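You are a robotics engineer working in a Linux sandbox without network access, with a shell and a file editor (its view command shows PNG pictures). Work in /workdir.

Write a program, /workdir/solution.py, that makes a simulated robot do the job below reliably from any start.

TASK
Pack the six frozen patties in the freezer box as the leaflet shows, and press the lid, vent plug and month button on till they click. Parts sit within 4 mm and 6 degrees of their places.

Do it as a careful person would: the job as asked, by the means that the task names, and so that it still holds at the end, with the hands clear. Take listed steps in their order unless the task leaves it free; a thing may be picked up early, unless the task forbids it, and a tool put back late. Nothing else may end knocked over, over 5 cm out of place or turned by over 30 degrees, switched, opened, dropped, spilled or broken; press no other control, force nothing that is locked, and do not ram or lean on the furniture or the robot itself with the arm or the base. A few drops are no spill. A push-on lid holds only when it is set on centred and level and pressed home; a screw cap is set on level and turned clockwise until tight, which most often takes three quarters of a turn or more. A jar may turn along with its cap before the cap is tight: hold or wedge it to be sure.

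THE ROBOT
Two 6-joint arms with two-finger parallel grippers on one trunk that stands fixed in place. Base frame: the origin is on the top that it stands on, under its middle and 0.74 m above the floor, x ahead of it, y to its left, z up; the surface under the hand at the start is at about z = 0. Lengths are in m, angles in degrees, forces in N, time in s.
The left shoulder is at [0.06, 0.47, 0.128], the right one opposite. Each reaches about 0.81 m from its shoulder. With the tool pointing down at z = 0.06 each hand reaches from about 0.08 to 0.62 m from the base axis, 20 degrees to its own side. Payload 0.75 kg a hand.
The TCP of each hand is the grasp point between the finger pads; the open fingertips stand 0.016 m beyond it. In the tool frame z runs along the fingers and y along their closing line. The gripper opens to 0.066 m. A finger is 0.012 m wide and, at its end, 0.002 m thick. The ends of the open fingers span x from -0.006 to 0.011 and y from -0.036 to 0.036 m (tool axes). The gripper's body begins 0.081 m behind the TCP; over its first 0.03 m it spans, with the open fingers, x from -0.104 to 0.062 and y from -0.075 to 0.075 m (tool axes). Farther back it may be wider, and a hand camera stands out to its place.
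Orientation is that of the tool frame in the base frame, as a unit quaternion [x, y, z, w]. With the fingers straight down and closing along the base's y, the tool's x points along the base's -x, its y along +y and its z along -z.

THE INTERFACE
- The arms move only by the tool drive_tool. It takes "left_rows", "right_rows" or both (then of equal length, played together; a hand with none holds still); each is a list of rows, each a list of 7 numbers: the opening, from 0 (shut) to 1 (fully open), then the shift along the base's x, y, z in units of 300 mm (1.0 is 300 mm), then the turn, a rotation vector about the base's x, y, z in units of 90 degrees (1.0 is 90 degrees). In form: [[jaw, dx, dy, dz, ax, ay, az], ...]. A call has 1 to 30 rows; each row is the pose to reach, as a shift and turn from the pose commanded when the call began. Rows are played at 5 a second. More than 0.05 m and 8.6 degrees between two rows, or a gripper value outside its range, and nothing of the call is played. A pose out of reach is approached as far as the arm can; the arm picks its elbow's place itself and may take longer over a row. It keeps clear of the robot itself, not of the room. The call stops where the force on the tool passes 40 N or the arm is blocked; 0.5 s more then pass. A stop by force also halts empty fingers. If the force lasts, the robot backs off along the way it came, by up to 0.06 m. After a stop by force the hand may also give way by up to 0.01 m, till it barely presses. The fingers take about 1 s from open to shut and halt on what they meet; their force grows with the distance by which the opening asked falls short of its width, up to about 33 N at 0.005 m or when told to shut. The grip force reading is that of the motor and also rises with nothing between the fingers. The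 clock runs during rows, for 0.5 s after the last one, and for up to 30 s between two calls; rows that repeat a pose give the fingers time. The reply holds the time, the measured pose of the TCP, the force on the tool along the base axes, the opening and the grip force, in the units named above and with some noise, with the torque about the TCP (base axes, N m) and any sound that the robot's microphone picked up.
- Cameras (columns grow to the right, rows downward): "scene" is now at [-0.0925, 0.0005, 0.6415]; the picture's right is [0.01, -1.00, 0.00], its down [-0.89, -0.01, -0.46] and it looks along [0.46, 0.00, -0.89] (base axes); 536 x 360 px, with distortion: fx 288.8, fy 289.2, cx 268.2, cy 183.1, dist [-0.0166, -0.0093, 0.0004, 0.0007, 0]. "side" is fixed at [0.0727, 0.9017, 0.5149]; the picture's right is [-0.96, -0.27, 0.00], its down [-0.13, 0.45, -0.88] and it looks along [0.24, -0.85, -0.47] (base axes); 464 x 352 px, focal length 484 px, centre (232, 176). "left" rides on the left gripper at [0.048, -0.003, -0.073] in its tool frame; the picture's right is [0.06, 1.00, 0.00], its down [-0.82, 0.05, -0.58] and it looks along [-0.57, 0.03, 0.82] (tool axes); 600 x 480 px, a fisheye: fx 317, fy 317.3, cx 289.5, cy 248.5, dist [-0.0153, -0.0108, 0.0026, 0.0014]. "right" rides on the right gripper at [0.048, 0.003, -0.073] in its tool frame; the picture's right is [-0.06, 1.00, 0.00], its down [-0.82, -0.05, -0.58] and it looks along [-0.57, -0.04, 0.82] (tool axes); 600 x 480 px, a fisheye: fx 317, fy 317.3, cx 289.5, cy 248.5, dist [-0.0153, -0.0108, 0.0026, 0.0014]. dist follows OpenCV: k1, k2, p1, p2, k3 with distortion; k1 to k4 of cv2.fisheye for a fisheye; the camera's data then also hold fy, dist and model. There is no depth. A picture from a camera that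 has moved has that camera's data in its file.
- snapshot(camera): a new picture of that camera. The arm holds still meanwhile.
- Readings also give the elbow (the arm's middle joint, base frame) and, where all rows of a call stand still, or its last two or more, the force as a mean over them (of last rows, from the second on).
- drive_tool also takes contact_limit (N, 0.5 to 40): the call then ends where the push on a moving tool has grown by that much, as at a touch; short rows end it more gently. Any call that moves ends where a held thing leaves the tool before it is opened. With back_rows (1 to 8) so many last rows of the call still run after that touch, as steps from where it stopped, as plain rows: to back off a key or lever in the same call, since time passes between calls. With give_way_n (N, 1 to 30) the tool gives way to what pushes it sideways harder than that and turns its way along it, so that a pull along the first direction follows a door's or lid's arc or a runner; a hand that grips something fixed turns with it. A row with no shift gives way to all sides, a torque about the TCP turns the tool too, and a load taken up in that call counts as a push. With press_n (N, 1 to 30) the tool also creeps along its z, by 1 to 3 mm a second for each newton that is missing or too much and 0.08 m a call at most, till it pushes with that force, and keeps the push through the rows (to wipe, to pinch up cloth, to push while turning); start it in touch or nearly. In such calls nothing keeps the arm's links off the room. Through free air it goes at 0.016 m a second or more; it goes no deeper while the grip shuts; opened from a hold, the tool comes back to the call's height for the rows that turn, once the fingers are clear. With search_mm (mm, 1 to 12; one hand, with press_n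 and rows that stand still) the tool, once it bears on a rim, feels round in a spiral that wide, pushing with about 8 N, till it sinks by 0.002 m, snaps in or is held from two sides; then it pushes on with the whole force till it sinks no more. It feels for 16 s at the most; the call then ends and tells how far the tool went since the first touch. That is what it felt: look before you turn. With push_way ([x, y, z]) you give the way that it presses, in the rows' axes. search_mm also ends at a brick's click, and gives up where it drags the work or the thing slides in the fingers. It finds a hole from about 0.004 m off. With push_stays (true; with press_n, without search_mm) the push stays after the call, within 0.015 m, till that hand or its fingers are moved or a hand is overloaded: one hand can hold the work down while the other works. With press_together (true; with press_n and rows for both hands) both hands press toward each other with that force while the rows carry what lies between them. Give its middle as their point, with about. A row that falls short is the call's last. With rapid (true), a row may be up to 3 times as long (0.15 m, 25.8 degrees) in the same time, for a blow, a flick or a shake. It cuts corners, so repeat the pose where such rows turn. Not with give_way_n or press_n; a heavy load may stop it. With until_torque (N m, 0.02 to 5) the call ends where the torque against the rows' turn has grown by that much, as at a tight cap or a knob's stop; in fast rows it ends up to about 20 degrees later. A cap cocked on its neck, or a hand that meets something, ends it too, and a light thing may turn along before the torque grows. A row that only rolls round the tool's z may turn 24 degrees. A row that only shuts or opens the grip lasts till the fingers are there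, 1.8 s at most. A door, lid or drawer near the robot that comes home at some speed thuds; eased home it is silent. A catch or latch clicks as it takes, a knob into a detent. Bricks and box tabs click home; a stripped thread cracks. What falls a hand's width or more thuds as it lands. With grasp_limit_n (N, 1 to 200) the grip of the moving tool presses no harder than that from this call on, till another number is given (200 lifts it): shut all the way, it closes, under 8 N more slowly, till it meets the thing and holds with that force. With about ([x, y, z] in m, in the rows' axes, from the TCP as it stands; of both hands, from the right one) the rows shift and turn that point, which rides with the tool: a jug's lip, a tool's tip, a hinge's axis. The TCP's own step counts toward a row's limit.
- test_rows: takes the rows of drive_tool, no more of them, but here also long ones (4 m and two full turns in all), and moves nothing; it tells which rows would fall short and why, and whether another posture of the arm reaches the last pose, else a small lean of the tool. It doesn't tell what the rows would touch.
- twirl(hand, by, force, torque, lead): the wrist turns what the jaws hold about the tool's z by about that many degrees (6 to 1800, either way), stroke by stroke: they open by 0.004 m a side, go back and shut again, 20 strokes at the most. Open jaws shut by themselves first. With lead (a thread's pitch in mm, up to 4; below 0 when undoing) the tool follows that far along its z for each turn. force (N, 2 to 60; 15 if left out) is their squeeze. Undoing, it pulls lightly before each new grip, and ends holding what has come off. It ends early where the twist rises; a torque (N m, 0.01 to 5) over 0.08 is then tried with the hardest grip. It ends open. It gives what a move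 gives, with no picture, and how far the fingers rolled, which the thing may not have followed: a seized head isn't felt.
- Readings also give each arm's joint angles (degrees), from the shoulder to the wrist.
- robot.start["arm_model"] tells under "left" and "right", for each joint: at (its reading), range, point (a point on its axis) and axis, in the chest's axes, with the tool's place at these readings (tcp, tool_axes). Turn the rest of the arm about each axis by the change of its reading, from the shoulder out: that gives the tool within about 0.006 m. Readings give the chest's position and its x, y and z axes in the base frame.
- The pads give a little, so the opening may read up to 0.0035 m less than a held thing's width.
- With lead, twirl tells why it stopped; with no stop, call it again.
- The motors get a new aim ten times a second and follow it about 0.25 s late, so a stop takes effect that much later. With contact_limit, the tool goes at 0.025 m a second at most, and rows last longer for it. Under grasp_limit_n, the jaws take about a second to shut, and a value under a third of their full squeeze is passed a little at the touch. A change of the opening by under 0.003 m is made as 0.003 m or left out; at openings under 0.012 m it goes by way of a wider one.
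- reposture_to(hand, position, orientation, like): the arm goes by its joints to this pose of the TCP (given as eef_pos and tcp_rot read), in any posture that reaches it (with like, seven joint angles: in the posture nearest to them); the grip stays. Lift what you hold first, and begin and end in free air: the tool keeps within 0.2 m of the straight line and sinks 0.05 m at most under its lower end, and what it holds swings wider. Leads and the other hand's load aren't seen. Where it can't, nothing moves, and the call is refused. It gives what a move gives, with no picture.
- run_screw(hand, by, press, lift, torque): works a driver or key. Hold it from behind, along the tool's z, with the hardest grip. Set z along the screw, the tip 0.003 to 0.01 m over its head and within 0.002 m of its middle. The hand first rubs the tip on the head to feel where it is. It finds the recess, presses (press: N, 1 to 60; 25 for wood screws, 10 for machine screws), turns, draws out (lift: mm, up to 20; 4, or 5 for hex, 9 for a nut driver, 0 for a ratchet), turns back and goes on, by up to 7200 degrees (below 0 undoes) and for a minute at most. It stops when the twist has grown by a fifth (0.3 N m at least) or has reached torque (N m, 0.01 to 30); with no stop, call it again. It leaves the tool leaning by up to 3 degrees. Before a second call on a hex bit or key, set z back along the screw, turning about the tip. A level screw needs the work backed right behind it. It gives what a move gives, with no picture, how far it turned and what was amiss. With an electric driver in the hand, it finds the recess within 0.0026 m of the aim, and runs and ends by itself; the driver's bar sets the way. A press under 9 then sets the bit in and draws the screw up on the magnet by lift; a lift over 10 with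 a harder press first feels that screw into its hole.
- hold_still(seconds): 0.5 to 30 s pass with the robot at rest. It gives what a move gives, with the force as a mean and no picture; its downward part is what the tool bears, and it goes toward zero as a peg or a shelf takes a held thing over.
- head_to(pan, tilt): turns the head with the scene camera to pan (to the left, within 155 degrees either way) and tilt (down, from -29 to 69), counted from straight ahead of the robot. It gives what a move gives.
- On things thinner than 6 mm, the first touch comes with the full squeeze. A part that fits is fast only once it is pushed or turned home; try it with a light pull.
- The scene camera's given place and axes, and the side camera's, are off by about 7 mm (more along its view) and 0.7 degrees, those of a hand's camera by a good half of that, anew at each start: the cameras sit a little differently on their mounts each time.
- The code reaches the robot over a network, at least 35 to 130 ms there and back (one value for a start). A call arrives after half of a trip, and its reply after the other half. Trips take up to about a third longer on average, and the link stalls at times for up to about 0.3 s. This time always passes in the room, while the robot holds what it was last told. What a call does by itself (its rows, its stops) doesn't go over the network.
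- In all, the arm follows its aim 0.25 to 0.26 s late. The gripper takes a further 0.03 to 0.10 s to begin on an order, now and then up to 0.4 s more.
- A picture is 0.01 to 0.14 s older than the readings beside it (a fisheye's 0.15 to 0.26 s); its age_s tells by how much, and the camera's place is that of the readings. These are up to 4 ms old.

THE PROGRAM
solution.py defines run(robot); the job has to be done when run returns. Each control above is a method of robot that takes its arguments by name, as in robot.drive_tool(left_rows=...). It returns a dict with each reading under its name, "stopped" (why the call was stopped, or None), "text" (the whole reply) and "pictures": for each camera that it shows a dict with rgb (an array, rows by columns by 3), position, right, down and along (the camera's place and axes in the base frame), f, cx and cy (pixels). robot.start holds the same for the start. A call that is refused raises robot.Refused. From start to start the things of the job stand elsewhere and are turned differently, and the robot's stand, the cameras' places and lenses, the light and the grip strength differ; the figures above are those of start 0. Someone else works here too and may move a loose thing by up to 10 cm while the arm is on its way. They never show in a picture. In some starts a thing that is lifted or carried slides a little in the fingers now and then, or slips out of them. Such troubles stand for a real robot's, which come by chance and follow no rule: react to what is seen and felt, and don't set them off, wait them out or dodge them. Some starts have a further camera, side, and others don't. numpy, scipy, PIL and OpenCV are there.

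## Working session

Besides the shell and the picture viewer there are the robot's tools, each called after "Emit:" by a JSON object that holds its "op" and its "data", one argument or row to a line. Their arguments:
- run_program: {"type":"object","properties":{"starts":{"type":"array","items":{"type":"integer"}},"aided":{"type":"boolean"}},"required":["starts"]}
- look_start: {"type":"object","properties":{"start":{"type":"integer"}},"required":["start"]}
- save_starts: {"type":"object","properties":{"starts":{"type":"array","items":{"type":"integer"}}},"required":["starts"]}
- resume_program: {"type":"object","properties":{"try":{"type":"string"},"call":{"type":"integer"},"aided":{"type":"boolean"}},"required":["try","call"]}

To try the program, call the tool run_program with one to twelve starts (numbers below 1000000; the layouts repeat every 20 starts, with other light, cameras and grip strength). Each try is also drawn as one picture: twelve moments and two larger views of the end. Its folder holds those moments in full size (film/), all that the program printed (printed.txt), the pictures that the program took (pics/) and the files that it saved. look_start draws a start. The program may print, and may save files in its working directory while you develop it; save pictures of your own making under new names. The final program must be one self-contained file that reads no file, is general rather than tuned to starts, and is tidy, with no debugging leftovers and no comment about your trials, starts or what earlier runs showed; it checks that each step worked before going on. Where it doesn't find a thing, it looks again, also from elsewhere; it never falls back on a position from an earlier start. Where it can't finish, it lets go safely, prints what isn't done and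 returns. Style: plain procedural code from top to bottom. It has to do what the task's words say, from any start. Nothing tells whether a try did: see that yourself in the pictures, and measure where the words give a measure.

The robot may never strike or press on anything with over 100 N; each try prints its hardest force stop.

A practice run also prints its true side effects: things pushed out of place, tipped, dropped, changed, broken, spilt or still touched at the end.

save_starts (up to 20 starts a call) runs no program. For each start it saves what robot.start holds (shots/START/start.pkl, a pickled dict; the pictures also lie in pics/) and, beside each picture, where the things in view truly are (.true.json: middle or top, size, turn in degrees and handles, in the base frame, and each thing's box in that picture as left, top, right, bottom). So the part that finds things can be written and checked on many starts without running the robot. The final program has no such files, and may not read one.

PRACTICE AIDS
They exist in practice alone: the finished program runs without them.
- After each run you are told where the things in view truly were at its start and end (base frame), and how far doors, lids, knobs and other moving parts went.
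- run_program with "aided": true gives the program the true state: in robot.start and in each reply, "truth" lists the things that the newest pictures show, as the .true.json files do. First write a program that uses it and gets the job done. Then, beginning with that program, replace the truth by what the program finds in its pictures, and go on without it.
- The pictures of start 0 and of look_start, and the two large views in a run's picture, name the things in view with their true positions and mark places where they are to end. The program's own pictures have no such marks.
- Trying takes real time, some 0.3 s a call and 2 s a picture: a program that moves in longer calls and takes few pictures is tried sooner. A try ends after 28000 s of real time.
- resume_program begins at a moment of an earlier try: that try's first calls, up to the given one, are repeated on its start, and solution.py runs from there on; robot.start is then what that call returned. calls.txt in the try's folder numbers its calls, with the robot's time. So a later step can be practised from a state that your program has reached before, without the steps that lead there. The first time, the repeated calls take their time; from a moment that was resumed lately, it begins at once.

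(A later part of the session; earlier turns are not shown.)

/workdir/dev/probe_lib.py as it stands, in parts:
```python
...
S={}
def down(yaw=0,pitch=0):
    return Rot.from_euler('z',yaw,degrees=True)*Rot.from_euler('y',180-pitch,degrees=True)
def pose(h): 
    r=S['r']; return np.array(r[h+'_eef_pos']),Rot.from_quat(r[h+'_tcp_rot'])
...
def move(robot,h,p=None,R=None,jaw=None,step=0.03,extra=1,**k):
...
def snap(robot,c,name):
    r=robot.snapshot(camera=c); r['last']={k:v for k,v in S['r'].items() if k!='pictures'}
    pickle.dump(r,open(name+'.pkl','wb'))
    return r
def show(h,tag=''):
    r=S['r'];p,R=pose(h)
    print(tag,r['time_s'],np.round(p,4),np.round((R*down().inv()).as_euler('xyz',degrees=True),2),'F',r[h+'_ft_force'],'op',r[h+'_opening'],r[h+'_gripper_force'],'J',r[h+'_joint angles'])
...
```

View /workdir/v.png

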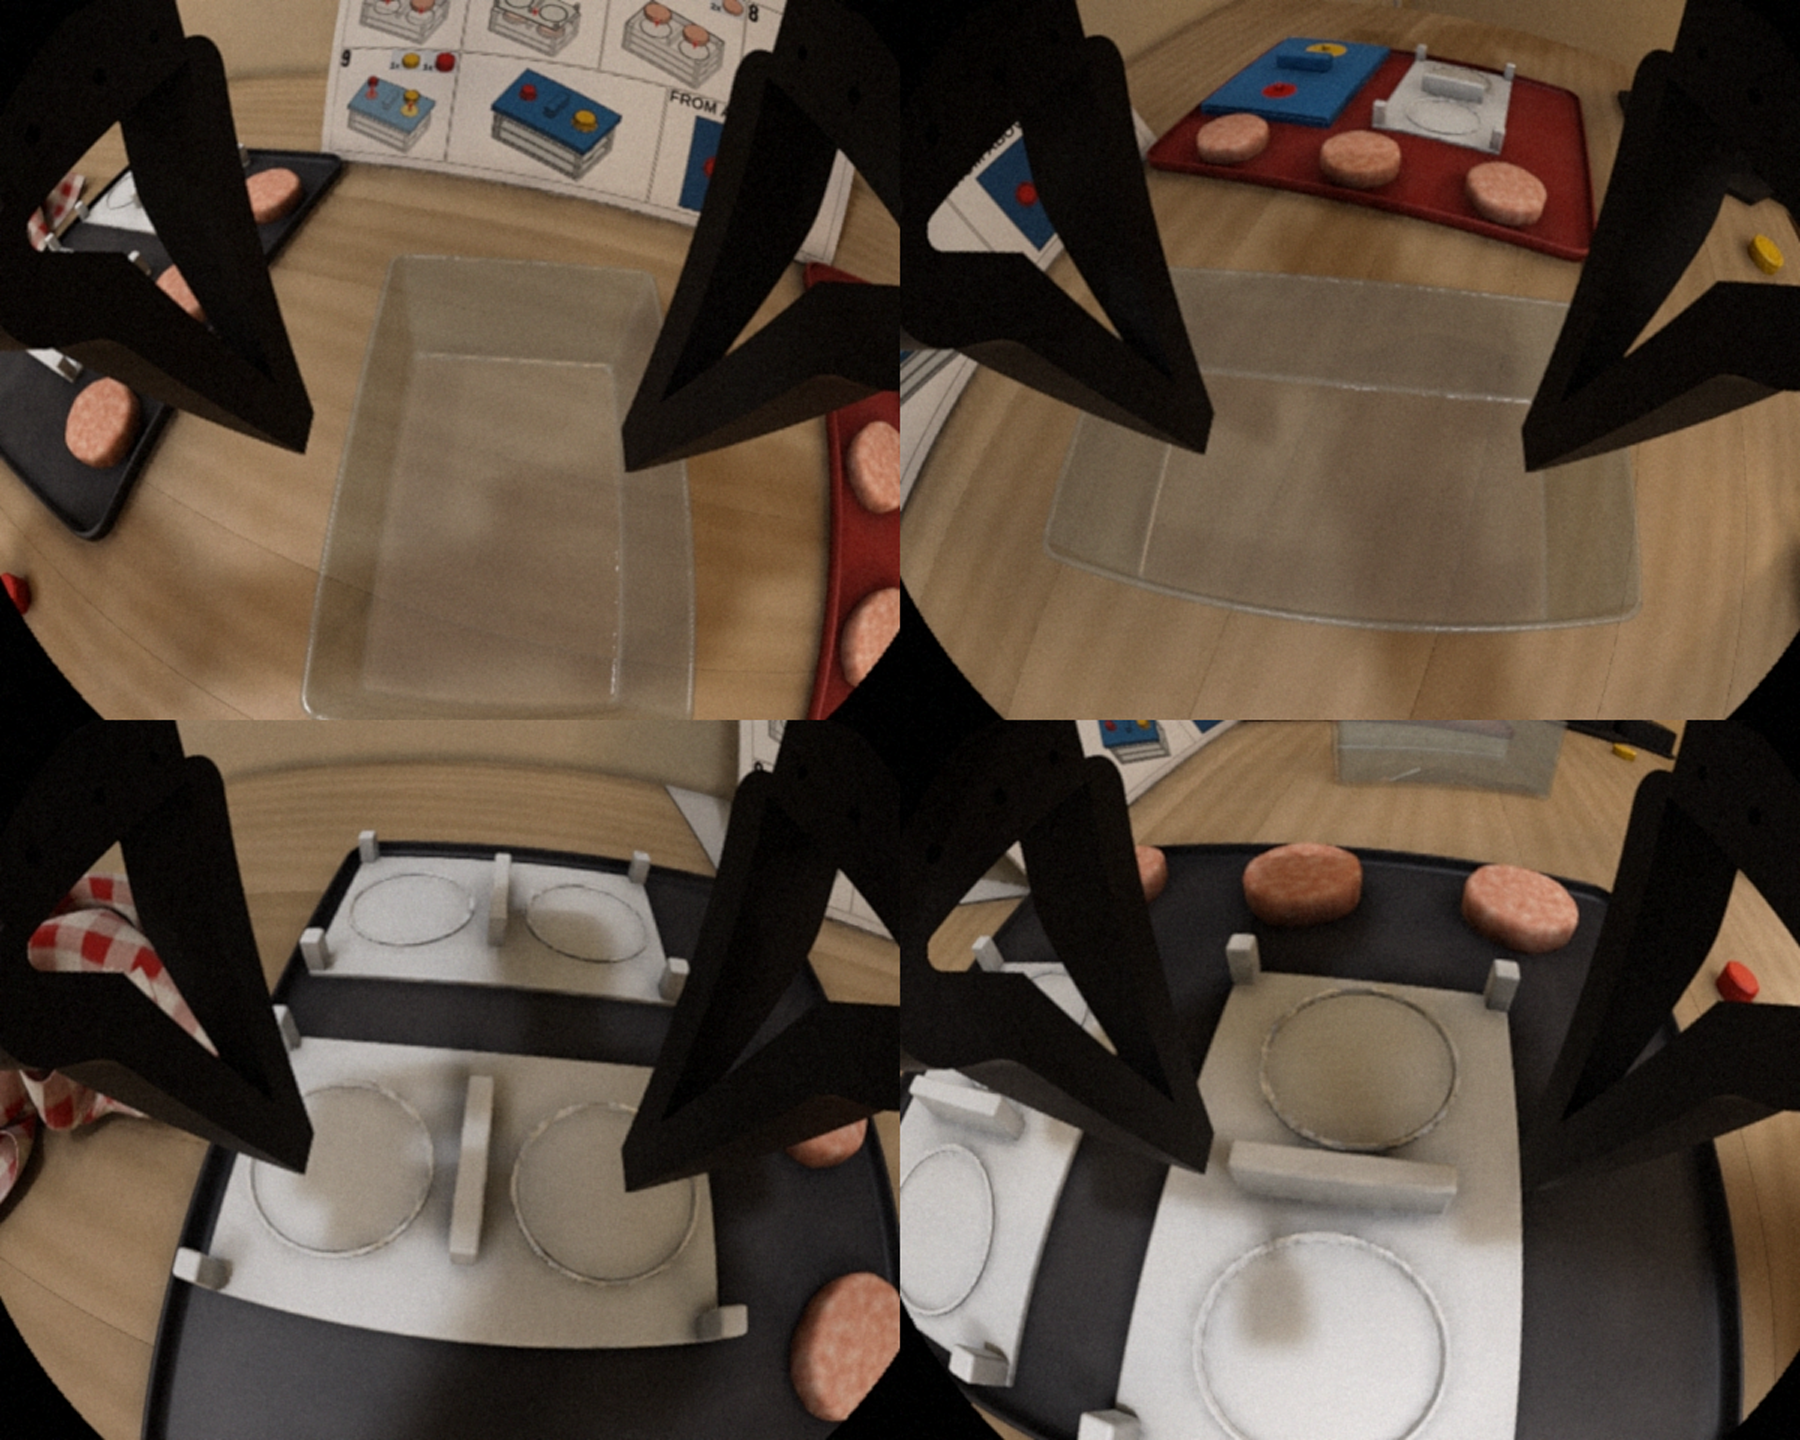

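View /workdir/v2.png

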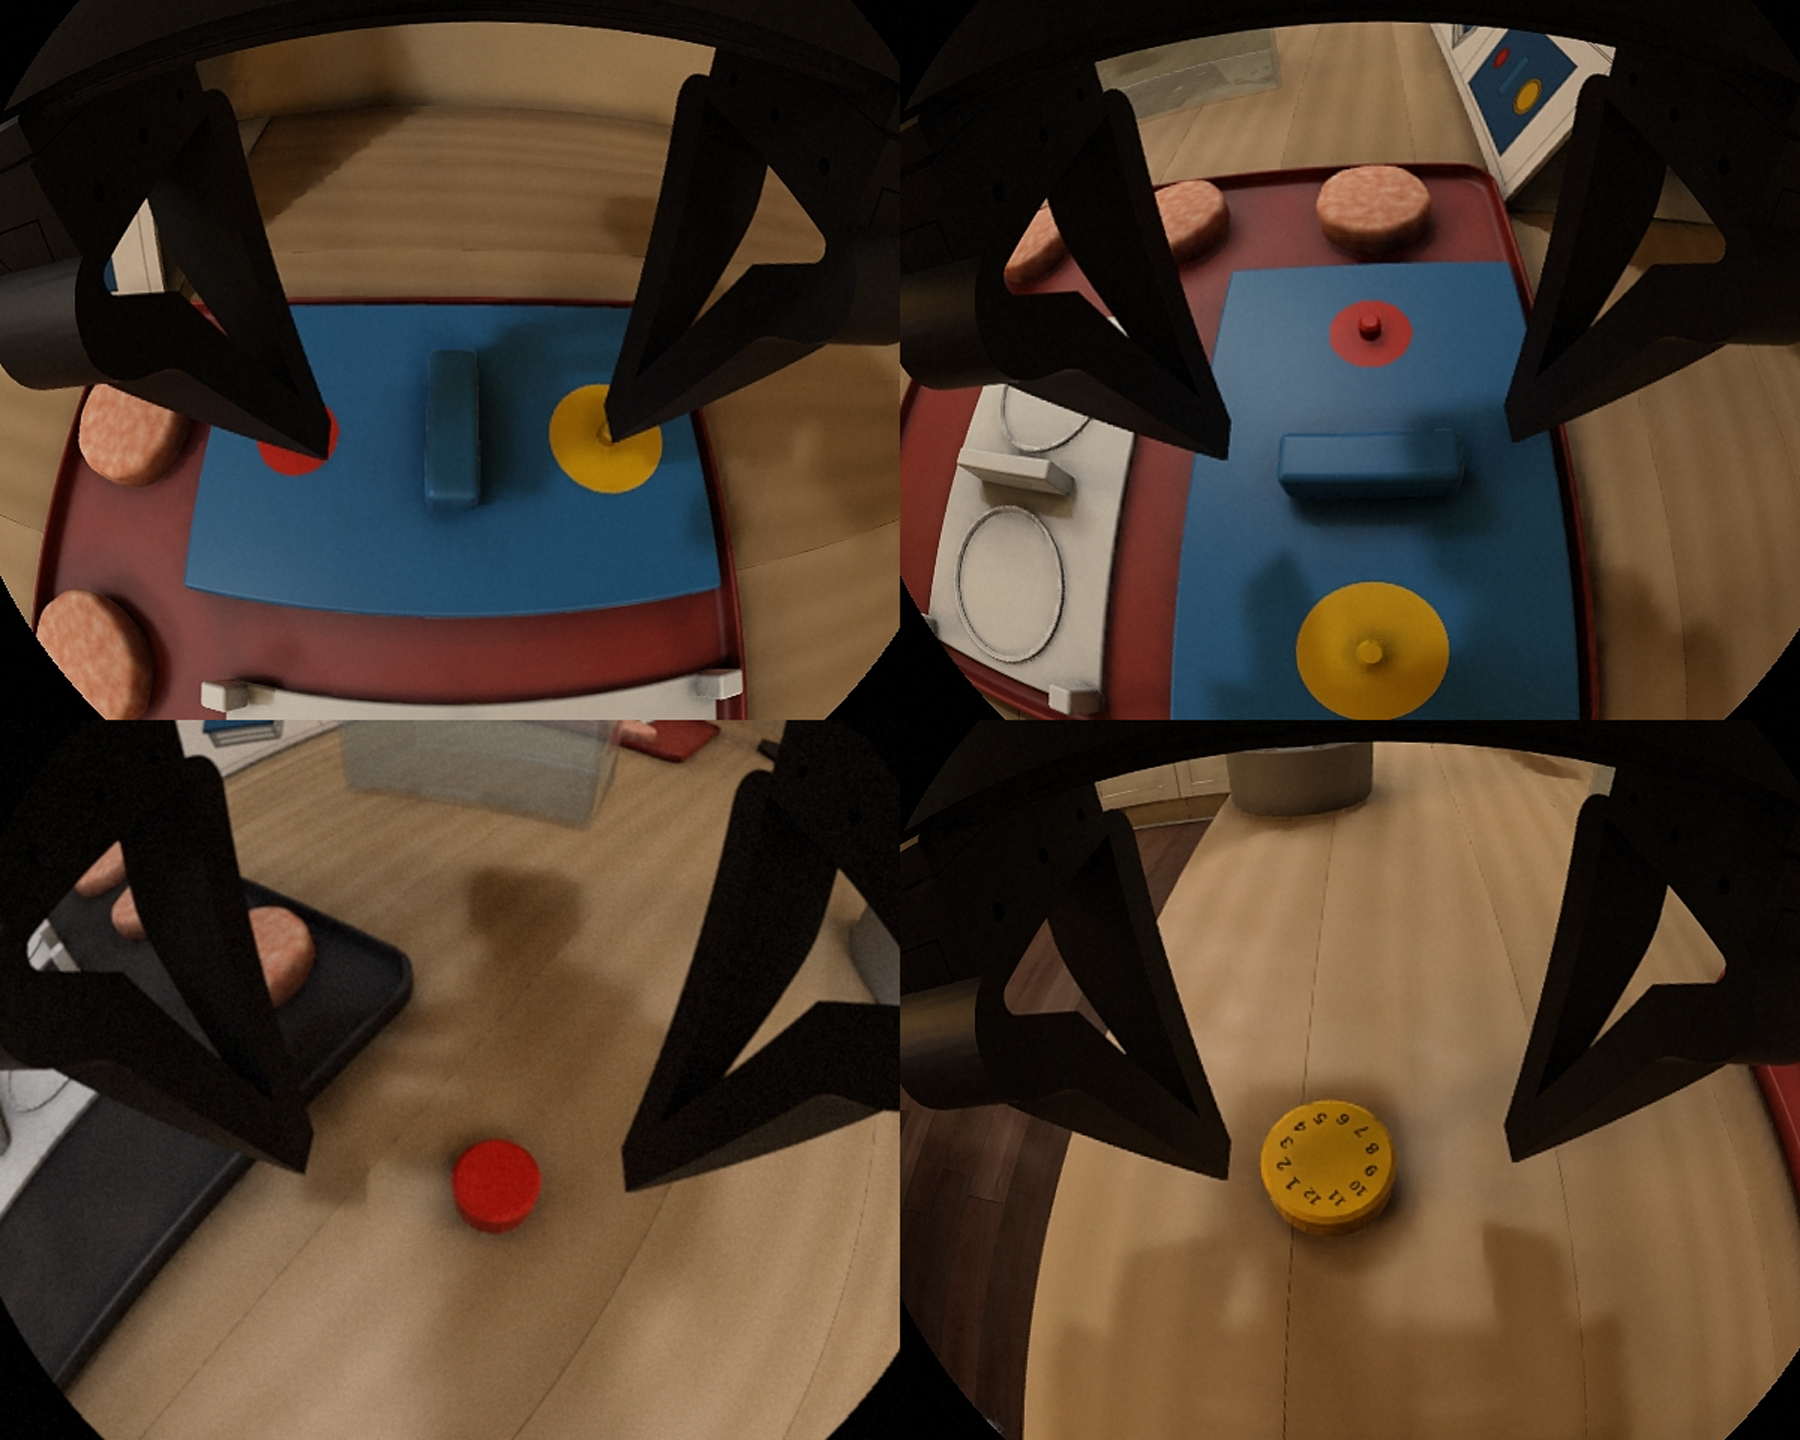

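```bash
cd /workdir; cat dev/probe_lib.py > solution.py; cat >> solution.py <<'EOF'
def run(robot):
    S['r']=robot.start
    move(robot,'right',[0.30,-0.25,0.25],down(0))
    move(robot,'left',[0.15,0.15,0.12],down(-60)); 
    move(robot,'right',[0.12,-0.17,0.12],down(60)); 
    for h in ['left','right']:
        for j in [1,0.8,0.6,0.4,0.2,0.0]:
            move(robot,h,jaw=j,extra=3); show(h)
            snap(robot,h,f'fing_{h}_{int(j*10)}')
        move(robot,h,jaw=1,extra=3)
    move(robot,'left',[0.30,0.13,0.17],down(0))
    move(robot,'right',[0.30,-0.15,0.22],down(90,0))
    move(robot,'right',[0.30,-0.04,0.2],down(90,55)); show('right'); show('left')
    snap(robot,'right','g0'); snap(robot,'side','g0s')
    move(robot,'left',[0.30,0.13,0.17],down(-90)); show('left')
    snap(robot,'right','g1'); snap(robot,'side','g1s')
    move(robot,'left',[0.30,0.13,0.17],down(-45)); show('left')
    snap(robot,'right','g2')
    move(robot,'left',[0.30,0.25,0.2],down(0))
    move(robot,'right',[0.30,-0.2,0.2],down(0))
    rng=np.random.default_rng(1)
    for h,s in [('right',-1),('left',1)]:
        k=0
        for c,yaws,zs in [((0.341,s*0.358),[0,-s*45,-s*90,s*45,0,-s*90,s*90,0],(0.05,0.15)),((0.48,s*0.355),[0,-s*45,-s*90,s*30,0,s*80],(0.06,0.14)),((0.317,-0.007),[12,-s*45,12-s*90,-s*130,12-s*90,12],(0.11,0.18))]:
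            for y in yaws:
                p=np.array([c[0],c[1],0])+[rng.uniform(-.02,.02),rng.uniform(-.02,.02),rng.uniform(*zs)]
                p0,_=pose(h)
                if np.linalg.norm(p0[:2]-p[:2])>0.08: move(robot,h,[p0[0],p0[1],0.16])
                move(robot,h,p,down(y,rng.uniform(-15,5)),extra=2); show(h,k)
                snap(robot,h,f'cal_{h}_{k}'); k+=1
        move(robot,h,[0.3,s*0.28,0.2],down(0))
EOF
```

```text
(no output)
```

Emit:
{"op": "run_program", "data": {
  "starts": [0,20],
  "aided": true
}}

```text
start 0: the program ran to its end; ended at 192 s after 129 calls; force stops 0; side effects: none; picture: runs/004_start0/film.png
truly, at the start (base frame, m): freezer box middle [0.317, -0.007, 0.037], turned 12.0 degrees; patty rack middle [0.345, 0.358, 0.015], turned -90.0 degrees; frozen patty middle [0.282, 0.219, 0.012], turned -90.0 degrees; frozen patty middle [0.382, 0.219, 0.012], turned 40.0 degrees; patty rack middle [0.482, 0.358, 0.015], turned -90.0 degrees; frozen patty middle [0.482, 0.219, 0.012], turned -20.0 degrees; frozen patty middle [0.282, -0.219, 0.012], turned 110.0 degrees; patty rack middle [0.341, -0.358, 0.015], turned -90.0 degrees; frozen patty middle [0.382, -0.219, 0.012], turned 50.0 degrees; frozen patty middle [0.482, -0.219, 0.012], turned -180.0 degrees; freezer box lid middle [0.48, -0.351, 0.019], turned -90.0 degrees; vent plug middle [0.152, 0.235, 0.007], turned -84.0 degrees; month button middle [0.037, -0.278, 0.007], turned 132.0 degrees; red tray middle [0.382, -0.315, 0.006], turned -90.0 degrees; black tray middle [0.382, 0.315, 0.006], turned -90.0 degrees; freezer box leaflet middle [0.643, 0.0, 0.133], turned -90.0 degrees
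truly, at the end (base frame, m): freezer box middle [0.317, -0.007, 0.037], turned 12.0 degrees; patty rack middle [0.345, 0.358, 0.015], turned -90.0 degrees; frozen patty middle [0.282, 0.219, 0.012], turned -90.0 degrees; frozen patty middle [0.382, 0.219, 0.012], turned 40.0 degrees; patty rack middle [0.482, 0.358, 0.015], turned -90.0 degrees; frozen patty middle [0.482, 0.219, 0.012], turned -20.0 degrees; frozen patty middle [0.282, -0.219, 0.012], turned 110.0 degrees; patty rack middle [0.317, -0.34, 0.015], turned -90.0 degrees; frozen patty middle [0.382, -0.219, 0.012], turned 50.0 degrees; frozen patty middle [0.482, -0.219, 0.012], turned -180.0 degrees; freezer box lid middle [0.48, -0.351, 0.019], turned -90.0 degrees; vent plug middle [0.152, 0.235, 0.007], turned -84.0 degrees; month button middle [0.037, -0.278, 0.007], turned 132.0 degrees; black tray middle [0.382, 0.315, 0.006], turned -90.0 degrees; red tray middle [0.382, -0.315, 0.006], turned -90.0 degrees; napkin middle [0.374, 0.576, 0.025], its own corners [[0.411, 0.622, 0.001], [0.25, 0.593, 0.008], [0.405, 0.506, 0.036], [0.496, 0.531, 0.002]], 21% lying open
 20.1]
1 127.9 [0.3566 0.3416 0.1336] [ -0.57  11.93 -44.73] F [-6.5, 2.1, -2.0] op 0.066 0.1 J [25.4, 3.5, 0.0, 104.9, -3.3, 83.1, -18.5]
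2 130.4 [0.3384 0.3489 0.1183] [ -1.15  11.19 -90.11] F [8.3, -4.2, -0.3] op 0.066 0.0 J [29.5, -2.3, 0.0, 115.0, -9.6, 74.0, -57.3]
3 135.6 [0.3359 0.3389 0.0758] [ 2.74  6.07 44.64] F [7.6, -3.7, -1.4] op 0.066 0.0 J [22.5, 0.8, 0.0, 119.8, 5.1, 64.3, 64.6]
4 138.2 [0.3254 0.3614 0.0885] [-0.91  1.26  0.45] F [7.6, -2.2, -0.9] op 0.066 0.1 J [21.3, -6.1, 0.0, 124.9, 1.6, 62.1, 20.9]
5 141.9 [0.3455 0.3573 0.1374] [ -1.13   1.78 -89.86] F [-5.8, 3.2, -2.5] op 0.066 0.1 J [22.3, -5.9, 0.0, 114.4, -1.3, 73.2, -67.1]
6 148.2 [0.3549 0.3504 0.1025] [ 1.84 10.47 89.68] F [9.3, -1.8, 0.1] op 0.066 0.1 J [15.4, -3.1, 0.0, 119.1, 11.9, 63.5, 99.5]
7 152.0 [0.3597 0.3484 0.0791] [-0.98 14.37  0.45] F [-6.9, 2.3, -1.5] op 0.066 0.0 J [18.6, 8.8, 0.0, 109.6, 5.8, 75.0, 16.9]
8 155.3 [0.4701 0.3626 0.1207] [-0.36 11.71 -0.15] F [-10.8, 1.6, -2.1] op 0.066 0.1 J [13.2, 22.5, 0.0, 80.2, 3.0, 88.6, 12.7]
9 157.9 [0.4759 0.3549 0.1063] [ -1.42   6.48 -44.68] F [12.4, -3.6, -0.8] op 0.066 0.0 J [16.3, 21.4, 0.0, 84.3, -1.9, 80.8, -28.0]
10 160.4 [0.4838 0.3669 0.1186] [ -0.67   6.65 -90.36] F [12.3, -3.7, -0.5] op 0.066 0.1 J [16.5, 19.0, 0.0, 85.6, -6.3, 78.0, -72.4]
11 165.2 [0.4789 0.3493 0.0808] [ 2.49 10.74 29.56] F [0.6, 0.4, 3.9] op 0.066 0.0 J [13.6, 25.7, 0.0, 82.8, 5.6, 81.0, 41.6]
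12 167.3 [0.4693 0.3505 0.0732] [-0.09  4.93  0.57] F [11.9, -3.5, -0.8] op 0.066 0.1 J [15.6, 21.5, 0.0, 90.7, 1.6, 72.5, 15.6]
13 170.9 [0.4983 0.3642 0.1237] [ 1.12 -2.42 79.5 ] F [-5.1, 0.6, -3.5] op 0.066 0.1 J [14.5, 20.8, 0.0, 81.5, -2.3, 78.9, 94.5]
14 176.1 [0.3223 0.0104 0.1694] [-1.24  5.55 12.47] F [-9.2, 14.1, -4.9] op 0.066 0.1 J [58.2, 38.8, 0.0, 42.9, 5.7, 98.9, 71.5]
15 178.6 [ 0.3017 -0.0049  0.1271] [ -0.76  12.87 -41.95] F [-2.3, 4.7, 0.0] op 0.066 0.1 J [61.2, 58.8, 0.0, 13.8, 5.6, 119.2, 21.6]
16 181.0 [0.3156 0.0036 0.1169] [ -1.05   0.92 -78.24] F [9.6, -18.2, 1.7] op 0.066 0.0 J [61.0, 39.2, 0.0, 51.9, 0.7, 90.0, -17.2]
17 182.9 [ 0.3181 -0.0128  0.1729] [ 9.00e-02  3.34e+00 -1.15e+02] F [-4.1, 7.5, -0.1] op 0.066 0.1 J [62.9, 53.0, 0.0, 15.2, -3.0, 113.7, -53.3]
18 185.3 [0.3071 0.0068 0.1065] [  0.45   1.99 -78.3 ] F [4.0, -9.5, -1.4] op 0.066 0.0 J [62.3, 38.0, 0.0, 56.1, -1.1, 87.7, -16.0]
19 189.0 [ 0.3065 -0.009   0.1371] [ 1.56 -3.74 12.12] F [-4.6, 8.0, -1.5] op 0.066 0.0 J [64.2, 41.0, 0.0, 45.0, -4.0, 94.7, 76.1]

start 20: the program ran to its end; ended at 184 s after 129 calls; force stops 0; side effects: none; picture: runs/004_start20/film.png
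truly, at the start (base frame, m): freezer box middle [0.317, -0.007, 0.037], turned 12.0 degrees; patty rack middle [0.345, 0.358, 0.015], turned -90.0 degrees; frozen patty middle [0.282, 0.219, 0.012], turned -90.0 degrees; frozen patty middle [0.382, 0.219, 0.012], turned 40.0 degrees; patty rack middle [0.482, 0.358, 0.015], turned -90.0 degrees; frozen patty middle [0.482, 0.219, 0.012], turned -20.0 degrees; frozen patty middle [0.282, -0.219, 0.012], turned 110.0 degrees; patty rack middle [0.341, -0.358, 0.015], turned -90.0 degrees; frozen patty middle [0.382, -0.219, 0.012], turned 50.0 degrees; frozen patty middle [0.482, -0.219, 0.012], turned -180.0 degrees; freezer box lid middle [0.48, -0.351, 0.019], turned -90.0 degrees; vent plug middle [0.152, 0.235, 0.007], turned -84.0 degrees; month button middle [0.037, -0.278, 0.007], turned 132.0 degrees; red tray middle [0.382, -0.315, 0.006], turned -90.0 degrees; freezer box leaflet middle [0.643, 0.0, 0.133], turned -90.0 degrees; black tray middle [0.382, 0.315, 0.006], turned -90.0 degrees
truly, at the end (base frame, m): freezer box middle [0.317, -0.007, 0.037], turned 12.0 degrees; patty rack middle [0.345, 0.358, 0.015], turned -90.0 degrees; frozen patty middle [0.282, 0.219, 0.012], turned -90.0 degrees; frozen patty middle [0.382, 0.219, 0.012], turned 40.0 degrees; patty rack middle [0.482, 0.358, 0.015], turned -90.0 degrees; frozen patty middle [0.482, 0.219, 0.012], turned -20.0 degrees; frozen patty middle [0.282, -0.219, 0.012], turned 110.0 degrees; patty rack middle [0.341, -0.358, 0.015], turned -90.0 degrees; frozen patty middle [0.382, -0.219, 0.012], turned 50.0 degrees; frozen patty middle [0.482, -0.219, 0.012], turned -180.0 degrees; freezer box lid middle [0.48, -0.351, 0.019], turned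 -90.0 degrees; vent plug middle [0.152, 0.235, 0.007], turned -84.0 degrees; month button middle [0.037, -0.278, 0.007], turned 132.0 degrees; black tray middle [0.382, 0.315, 0.006], turned -90.0 degrees; red tray middle [0.382, -0.315, 0.006], turned -90.0 degrees; napkin middle [0.374, 0.576, 0.025], its own corners [[0.411, 0.622, 0.001], [0.25, 0.593, 0.008], [0.405, 0.506, 0.036], [0.496, 0.531, 0.002]], 21% lying open
9.5]
1 121.6 [0.3546 0.3409 0.1317] [ -0.87  11.8  -44.61] F [-7.3, 4.0, -1.3] op 0.066 0.1 J [25.5, 3.4, 0.0, 105.4, -3.0, 82.7, -18.4]
2 124.0 [0.3377 0.3497 0.1172] [ -0.77  11.11 -90.4 ] F [7.6, -4.6, -0.4] op 0.066 0.1 J [29.6, -2.6, 0.0, 115.6, -9.8, 73.4, -57.5]
3 129.0 [0.3355 0.3365 0.0759] [ 2.5   6.66 44.79] F [8.1, -3.6, -1.1] op 0.066 0.1 J [22.4, 1.0, 0.0, 119.7, 5.9, 64.4, 64.3]
4 131.5 [0.325  0.3634 0.0889] [-0.69  1.26 -0.01] F [8.3, -3.4, 0.1] op 0.066 0.0 J [21.1, -6.4, 0.0, 125.1, 1.3, 62.2, 20.5]
5 135.1 [0.3469 0.3576 0.1382] [ -1.53   1.55 -89.53] F [-6.0, 2.3, -2.0] op 0.066 0.1 J [22.0, -5.5, 0.0, 113.9, -1.0, 73.7, -67.3]
6 141.3 [0.3548 0.35   0.102 ] [ 1.99 10.32 89.53] F [8.8, -2.5, -0.7] op 0.066 0.0 J [15.6, -2.9, 0.0, 119.0, 11.8, 63.6, 99.6]
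7 144.9 [0.3587 0.3487 0.0786] [-0.98 14.71  0.45] F [-7.1, 2.6, -0.7] op 0.066 0.1 J [18.6, 8.9, 0.0, 109.7, 5.8, 75.2, 17.0]
8 148.1 [0.4684 0.3645 0.1191] [-0.14 11.59 -0.24] F [-9.2, 2.4, -0.1] op 0.066 0.0 J [13.2, 22.2, 0.0, 80.9, 2.8, 88.2, 12.5]
9 150.5 [0.4782 0.3534 0.1071] [ -1.57   6.54 -44.59] F [8.8, -1.5, -1.8] op 0.066 0.0 J [16.4, 22.0, 0.0, 83.2, -1.8, 81.5, -27.8]
10 153.0 [0.4836 0.3658 0.1179] [ -1.09   6.56 -90.55] F [11.9, -3.1, -0.7] op 0.066 0.0 J [16.6, 19.3, 0.0, 85.2, -6.2, 78.4, -72.4]
11 157.6 [0.4774 0.3498 0.078 ] [ 2.58 10.96 29.94] F [-3.0, 0.6, 1.0] op 0.066 0.0 J [13.5, 25.8, 0.0, 83.3, 5.7, 80.7, 41.9]
12 159.6 [0.4706 0.3497 0.0764] [0.13 4.81 0.46] F [11.8, -3.1, -0.3] op 0.066 0.1 J [15.8, 21.4, 0.0, 90.2, 1.3, 73.1, 15.8]
13 163.0 [0.4969 0.3638 0.1234] [ 1.27 -2.24 79.42] F [-2.1, 0.1, -3.1] op 0.066 0.1 J [14.6, 20.7, 0.0, 81.7, -2.1, 79.1, 94.4]
14 168.0 [0.3238 0.0123 0.1683] [-1.47  5.58 12.46] F [-9.2, 13.8, -4.4] op 0.066 0.0 J [57.9, 38.1, 0.0, 44.3, 5.9, 98.1, 71.1]
15 170.8 [ 0.3003 -0.0052  0.1264] [ -0.42  12.82 -43.52] F [-2.9, 5.3, 0.8] op 0.066 0.0 J [61.6, 58.7, 0.0, 14.2, 5.0, 119.1, 20.0]
16 173.0 [0.315  0.0025 0.1161] [ -1.21   0.94 -78.4 ] F [9.7, -18.6, 0.5] op 0.066 0.1 J [61.1, 39.6, 0.0, 51.4, 0.8, 90.3, -17.4]
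17 175.1 [ 0.3187 -0.0121  0.1721] [-1.0000e-02  3.4000e+00 -1.1516e+02] F [-3.1, 6.3, 0.0] op 0.066 0.0 J [62.8, 53.2, 0.0, 15.1, -3.0, 113.9, -53.6]
18 177.3 [0.307  0.0072 0.1069] [  0.55   2.23 -78.54] F [8.2, -16.6, 0.1] op 0.066 0.0 J [62.3, 38.1, 0.0, 55.9, -1.1, 88.0, -16.2]
19 180.9 [ 0.3063 -0.0108  0.1378] [ 1.65 -3.98 12.36] F [-6.5, 15.9, -4.0] op 0.066 0.0 J [64.4, 41.5, 0.0, 44.0, -4.2, 95.2, 76.4]
```

```bash
ls /workdir/runs
```

```text
002_start0
003_start0
004_start0
004_start20
```

```bash
cd /workdir; cat > dev/u.py <<'EOF'
import pickle,cv2,numpy as np,glob,os,json
from scipy.spatial.transform import Rotation as Rot
def L(run,n): return pickle.load(open(f'/workdir/runs/{run}/{n}.pkl','rb'))
def pic(r): return list(r['pictures'].values())[0]
def gam(im,g=0.6): return (255*(im/255.)**g).astype(np.uint8)
def tile(ims,n,s=1.0,out='/workdir/v.png'):
    h=max(i.shape[0] for i in ims); w=max(i.shape[1] for i in ims)
    W=np.zeros((h*((len(ims)+n-1)//n),w*n,3),np.uint8)
    for k,i in enumerate(ims): W[(k//n)*h:(k//n)*h+i.shape[0],(k%n)*w:(k%n)*w+i.shape[1]]=i
    if s!=1: W=cv2.resize(W,None,fx=s,fy=s,interpolation=cv2.INTER_CUBIC if s>1 else cv2.INTER_AREA)
    cv2.imwrite(out,W[:,:,::-1])
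EOF
python3 -c "
import sys; sys.path.insert(0,'dev')
from u import *
R='004_start0'
tile([gam(pic(L(R,n))['rgb'][::-1,::-1]) for n in ['g0','g1','g2']]+[gam(pic(L(R,n))['rgb']) for n in ['fing_right_10','fing_right_6','fing_right_0']],3,1.0)
"; grep -n "" runs/004_start0/printed.txt | sed -n 1,18p
```

```text
1: 8.1 [0.1498 0.1521 0.122 ] [ -0.75   0.62 -59.59] F [2.4, -6.8, -0.6] op 0.066 0.0 J [73.7, -1.5, 0.0, 112.6, 0.8, 69.4, 13.8]
2: 9.8 [0.1498 0.1521 0.1221] [ -0.7    0.52 -59.85] F [3.2, -6.4, -0.4] op 0.0531 0.0 J [73.7, -1.5, 0.0, 112.6, 0.8, 69.3, 13.6]
3: 11.6 [0.1498 0.1521 0.1221] [ -0.7    0.52 -59.85] F [1.9, -6.2, -0.6] op 0.0399 0.0 J [73.7, -1.5, 0.0, 112.6, 0.8, 69.3, 13.6]
4: 13.3 [0.1497 0.1521 0.1222] [ -0.74   0.37 -59.75] F [1.2, -7.7, -0.3] op 0.0261 0.1 J [73.8, -1.6, 0.0, 112.7, 0.8, 69.2, 13.7]
5: 15.1 [0.1497 0.1521 0.1222] [ -0.74   0.37 -59.75] F [2.3, -7.0, -0.7] op 0.0129 0.0 J [73.8, -1.6, 0.0, 112.7, 0.8, 69.2, 13.7]
6: 16.8 [0.1497 0.1521 0.1223] [ -0.68   0.27 -59.75] F [3.1, -6.5, 0.3] op 0.0 26.1 J [73.8, -1.7, 0.0, 112.7, 0.8, 69.1, 13.8]
7: 20.6 [ 0.1189 -0.1752  0.1254] [ 0.84 -0.61 59.74] F [0.0, -1.1, 2.4] op 0.066 0.1 J [78.3, -7.8, 0.0, 119.0, 0.6, 68.0, 18.3]
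8: 22.3 [ 0.1189 -0.1752  0.1253] [ 0.84 -0.61 59.74] F [-1.1, -2.2, 0.5] op 0.0531 0.1 J [78.3, -7.8, 0.0, 119.0, 0.6, 68.0, 18.3]
9: 24.1 [ 0.1189 -0.1752  0.1253] [ 0.84 -0.61 59.74] F [-0.9, -2.4, -0.1] op 0.0399 0.1 J [78.3, -7.8, 0.0, 119.0, 0.7, 68.0, 18.3]
10: 25.8 [ 0.1188 -0.1752  0.1252] [ 0.84 -0.61 59.74] F [-0.1, -2.7, -0.5] op 0.0261 0.1 J [78.3, -7.8, 0.0, 119.0, 0.7, 68.0, 18.3]
11: 28.0 [ 0.1188 -0.1752  0.1252] [ 0.8  -0.46 59.74] F [-0.3, -2.4, 0.0] op 0.0129 0.1 J [78.3, -7.7, 0.0, 119.0, 0.7, 68.0, 18.3]
12: 29.7 [ 0.1187 -0.1748  0.1251] [ 0.8  -0.46 59.74] F [-0.1, -1.8, 0.0] op 0.0 26.0 J [78.3, -7.7, 0.0, 119.0, 0.7, 68.1, 18.3]
13: 39.3 [ 0.3007 -0.0398  0.2041] [ -0.77 -55.45  90.77] F [0.7, 0.8, 4.7] op 0.0657 0.0 J [47.9, 3.5, 0.0, 107.3, 60.2, 39.2, -81.1]
14: 39.3 [0.2991 0.1286 0.1714] [ 0.34 -0.57 -0.23] F [-3.8, 5.7, -3.2] op 0.066 0.1 J [55.3, 11.8, 0.0, 85.6, -0.6, 82.7, 55.1]
15: 43.0 [0.2996 0.1303 0.1693] [ -1.29   0.33 -89.36] F [-3.0, 3.1, -0.1] op 0.066 0.1 J [54.4, 12.3, 0.0, 85.3, 0.9, 83.5, -35.1]
16: 45.5 [0.3026 0.1298 0.1693] [  0.63   0.26 -45.18] F [-0.6, 1.1, 0.4] op 0.066 0.0 J [54.8, 12.3, 0.0, 85.3, -0.6, 82.9, 9.6]
17:0 55.1 [ 0.3412 -0.3403  0.0628] [ 0.01 -3.32 -0.34] F [3.0, 2.5, 1.8] op 0.0657 0.0 J [25.6, -1.8, 0.0, 125.7, -1.7, 53.2, 26.9]
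18:1 57.6 [ 0.3323 -0.3615  0.1264] [ 1.39  7.5  45.25] F [-0.4, 0.4, -4.5] op 0.0657 0.0 J [22.8, -4.0, 0.0, 114.9, -1.6, 76.6, -21.9]
```

View /workdir/v.png

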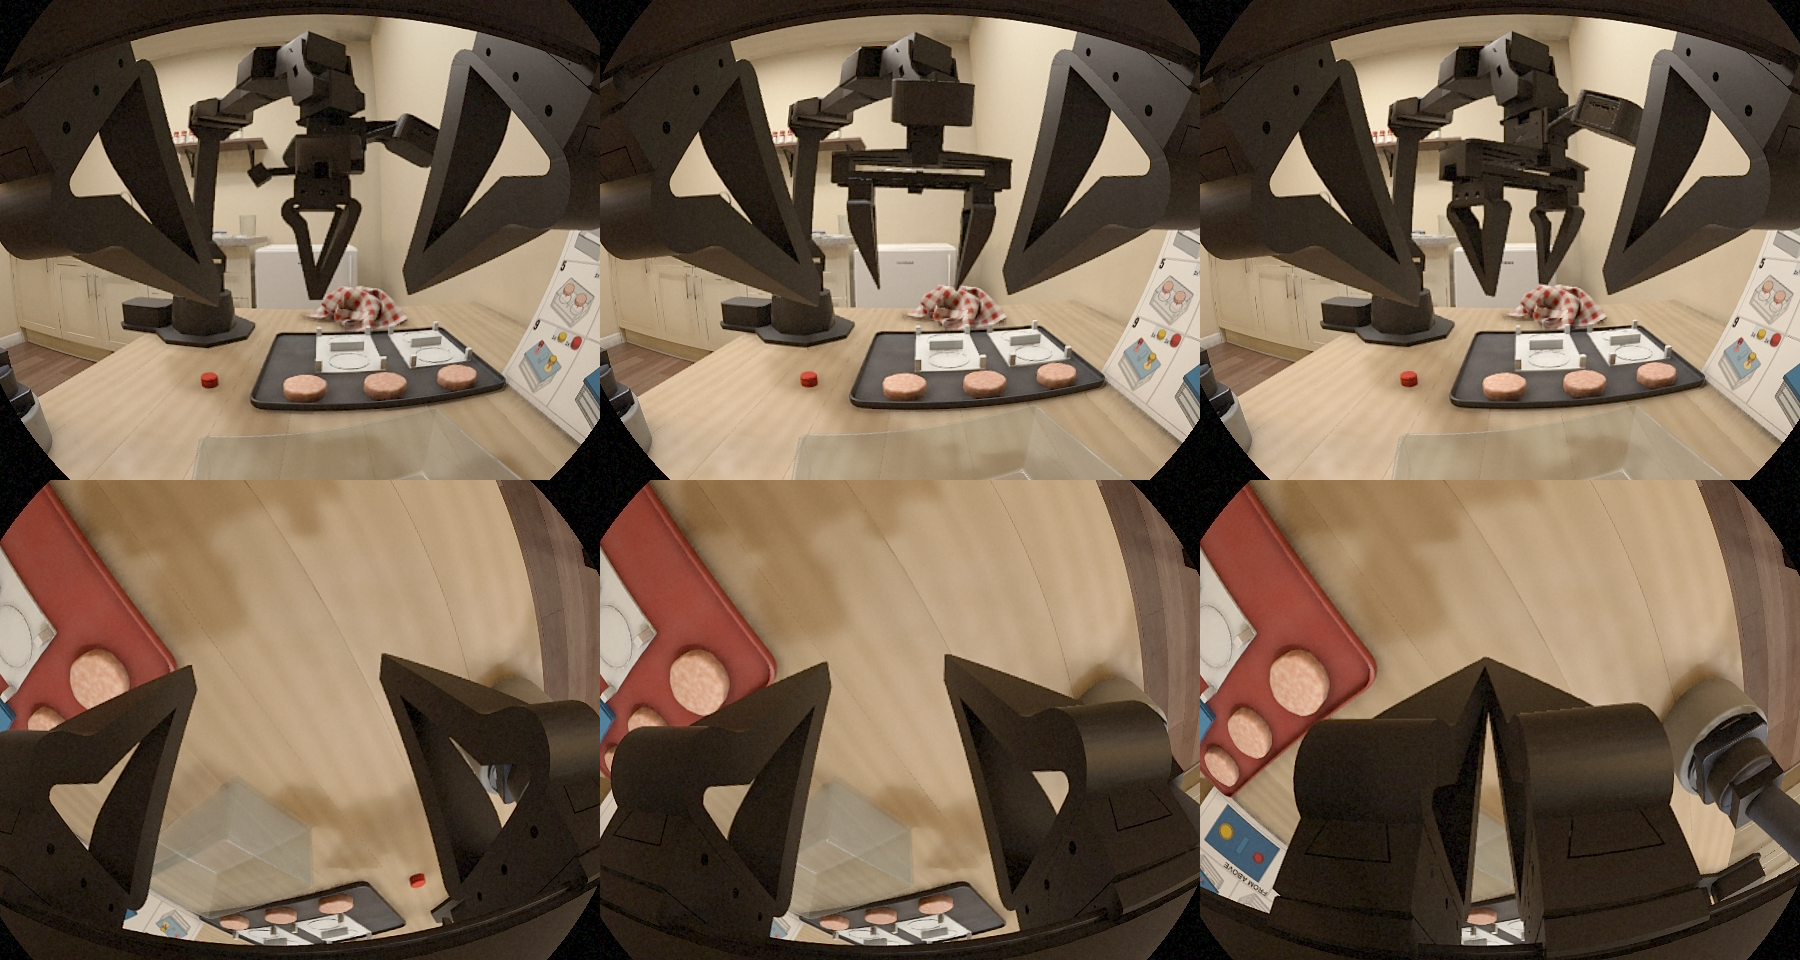

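```bash
cd /workdir; cat >> dev/u.py <<'EOF'
def camT(p):
    R=np.array([p['right'],p['down'],p['along']]).T
    U,_,V=np.linalg.svd(R); T=np.eye(4); T[:3,:3]=U@V; T[:3,3]=p['position']; return T
def toolT(r,h):
    T=np.eye(4); T[:3,:3]=Rot.from_quat(r[h+'_tcp_rot']).as_matrix(); T[:3,3]=r[h+'_eef_pos']; return T
def app(T,P): return np.asarray(P)@T[:3,:3].T+T[:3,3]
inv=np.linalg.inv
def proj(p,P):
    x,y,z=P[...,0],P[...,1],P[...,2]
    k=p.get('dist',[0]*5)
    if p.get('model')=='fisheye':
        r=np.hypot(x,y)+1e-12; t=np.arctan2(r,z); t2=t*t
        d=t*(1+t2*(k[0]+t2*(k[1]+t2*(k[2]+t2*k[3]))))/r
        a,b=x*d,y*d
    else:
        a,b=x/z,y/z; r2=a*a+b*b; g=1+r2*(k[0]+r2*(k[1]+r2*k[4]))
        a,b=a*g+2*k[2]*a*b+k[3]*(r2+2*a*a),b*g+k[2]*(r2+2*b*b)+2*k[3]*a*b
    return np.stack([p['f']*a+p['cx'],p.get('fy',p['f'])*b+p['cy']],-1)
def rect(p,Tco,o,ax,ay,nx,ny,res):
    g=np.array(o)+np.arange(nx)[None,:,None]*res*np.array(ax)+np.arange(ny)[:,None,None]*res*np.array(ay)
    uv=proj(p,app(Tco,g)).astype(np.float32)
    return cv2.remap(p['rgb'],uv[...,0],uv[...,1],cv2.INTER_CUBIC)
def grid(im,step,col=(0,255,0)):
    im=im.copy()
    im[::step,::2]=col; im[::2,::step]=col
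    return im
EOF
python3 -c "
import sys; sys.path.insert(0,'dev')
from u import *
R='004_start0'
o=[]
r=L(R,'g0'); p=pic(r); T=inv(camT(p))@toolT(r['last'],'left')
o.append(grid(gam(rect(p,T,[-.09,-0.035,-.13],[1,0,0],[0,0,1],900,800,.0002)),50))
r=L(R,'g1'); p=pic(r); T=inv(camT(p))@toolT(r['last'],'left')
o.append(grid(gam(rect(p,T,[0,-0.09,-.13],[0,1,0],[0,0,1],900,800,.0002)),50))
tile(o,2)
"
```

```text
(no output)
```

View /workdir/v.png

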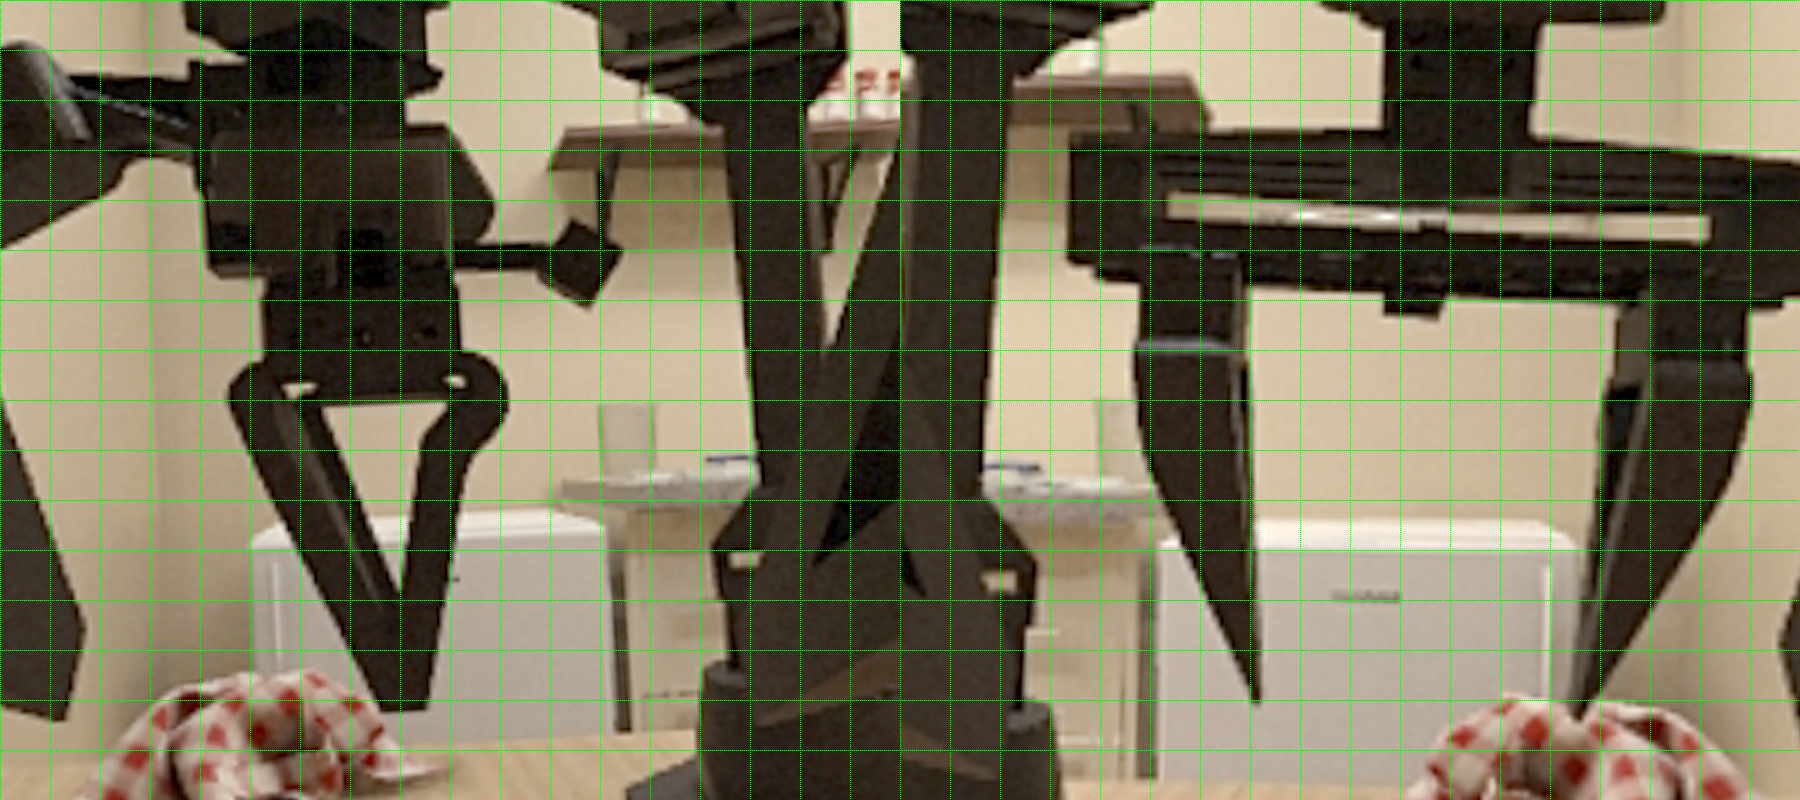

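```bash
cd /workdir; python3 -c "
import sys; sys.path.insert(0,'dev')
from u import *
R='004_start0'
tile([pic(L(R,f'cal_right_{k}'))['rgb'] for k in range(20)],5,0.62)
for k in range(20):
    r=L(R,f'cal_right_{k}'); print(k,[t['centre'] for t in r['truth'] if t['name']=='patty rack' and t['centre'][1]<0])
"
```

```text
0 [[0.317, -0.34, 0.015]]
1 [[0.317, -0.34, 0.015]]
2 [[0.317, -0.34, 0.015]]
3 [[0.317, -0.34, 0.015]]
4 [[0.317, -0.34, 0.015]]
5 [[0.317, -0.34, 0.015]]
6 [[0.317, -0.34, 0.015]]
7 [[0.317, -0.34, 0.015]]
8 [[0.317, -0.34, 0.015]]
9 [[0.317, -0.34, 0.015]]
10 [[0.317, -0.34, 0.015]]
11 [[0.317, -0.34, 0.015]]
12 [[0.317, -0.34, 0.015]]
13 [[0.317, -0.34, 0.015]]
14 [[0.317, -0.34, 0.015]]
15 [[0.317, -0.34, 0.015]]
16 [[0.317, -0.34, 0.015]]
17 [[0.317, -0.34, 0.015]]
18 [[0.317, -0.34, 0.015]]
19 [[0.317, -0.34, 0.015]]
```

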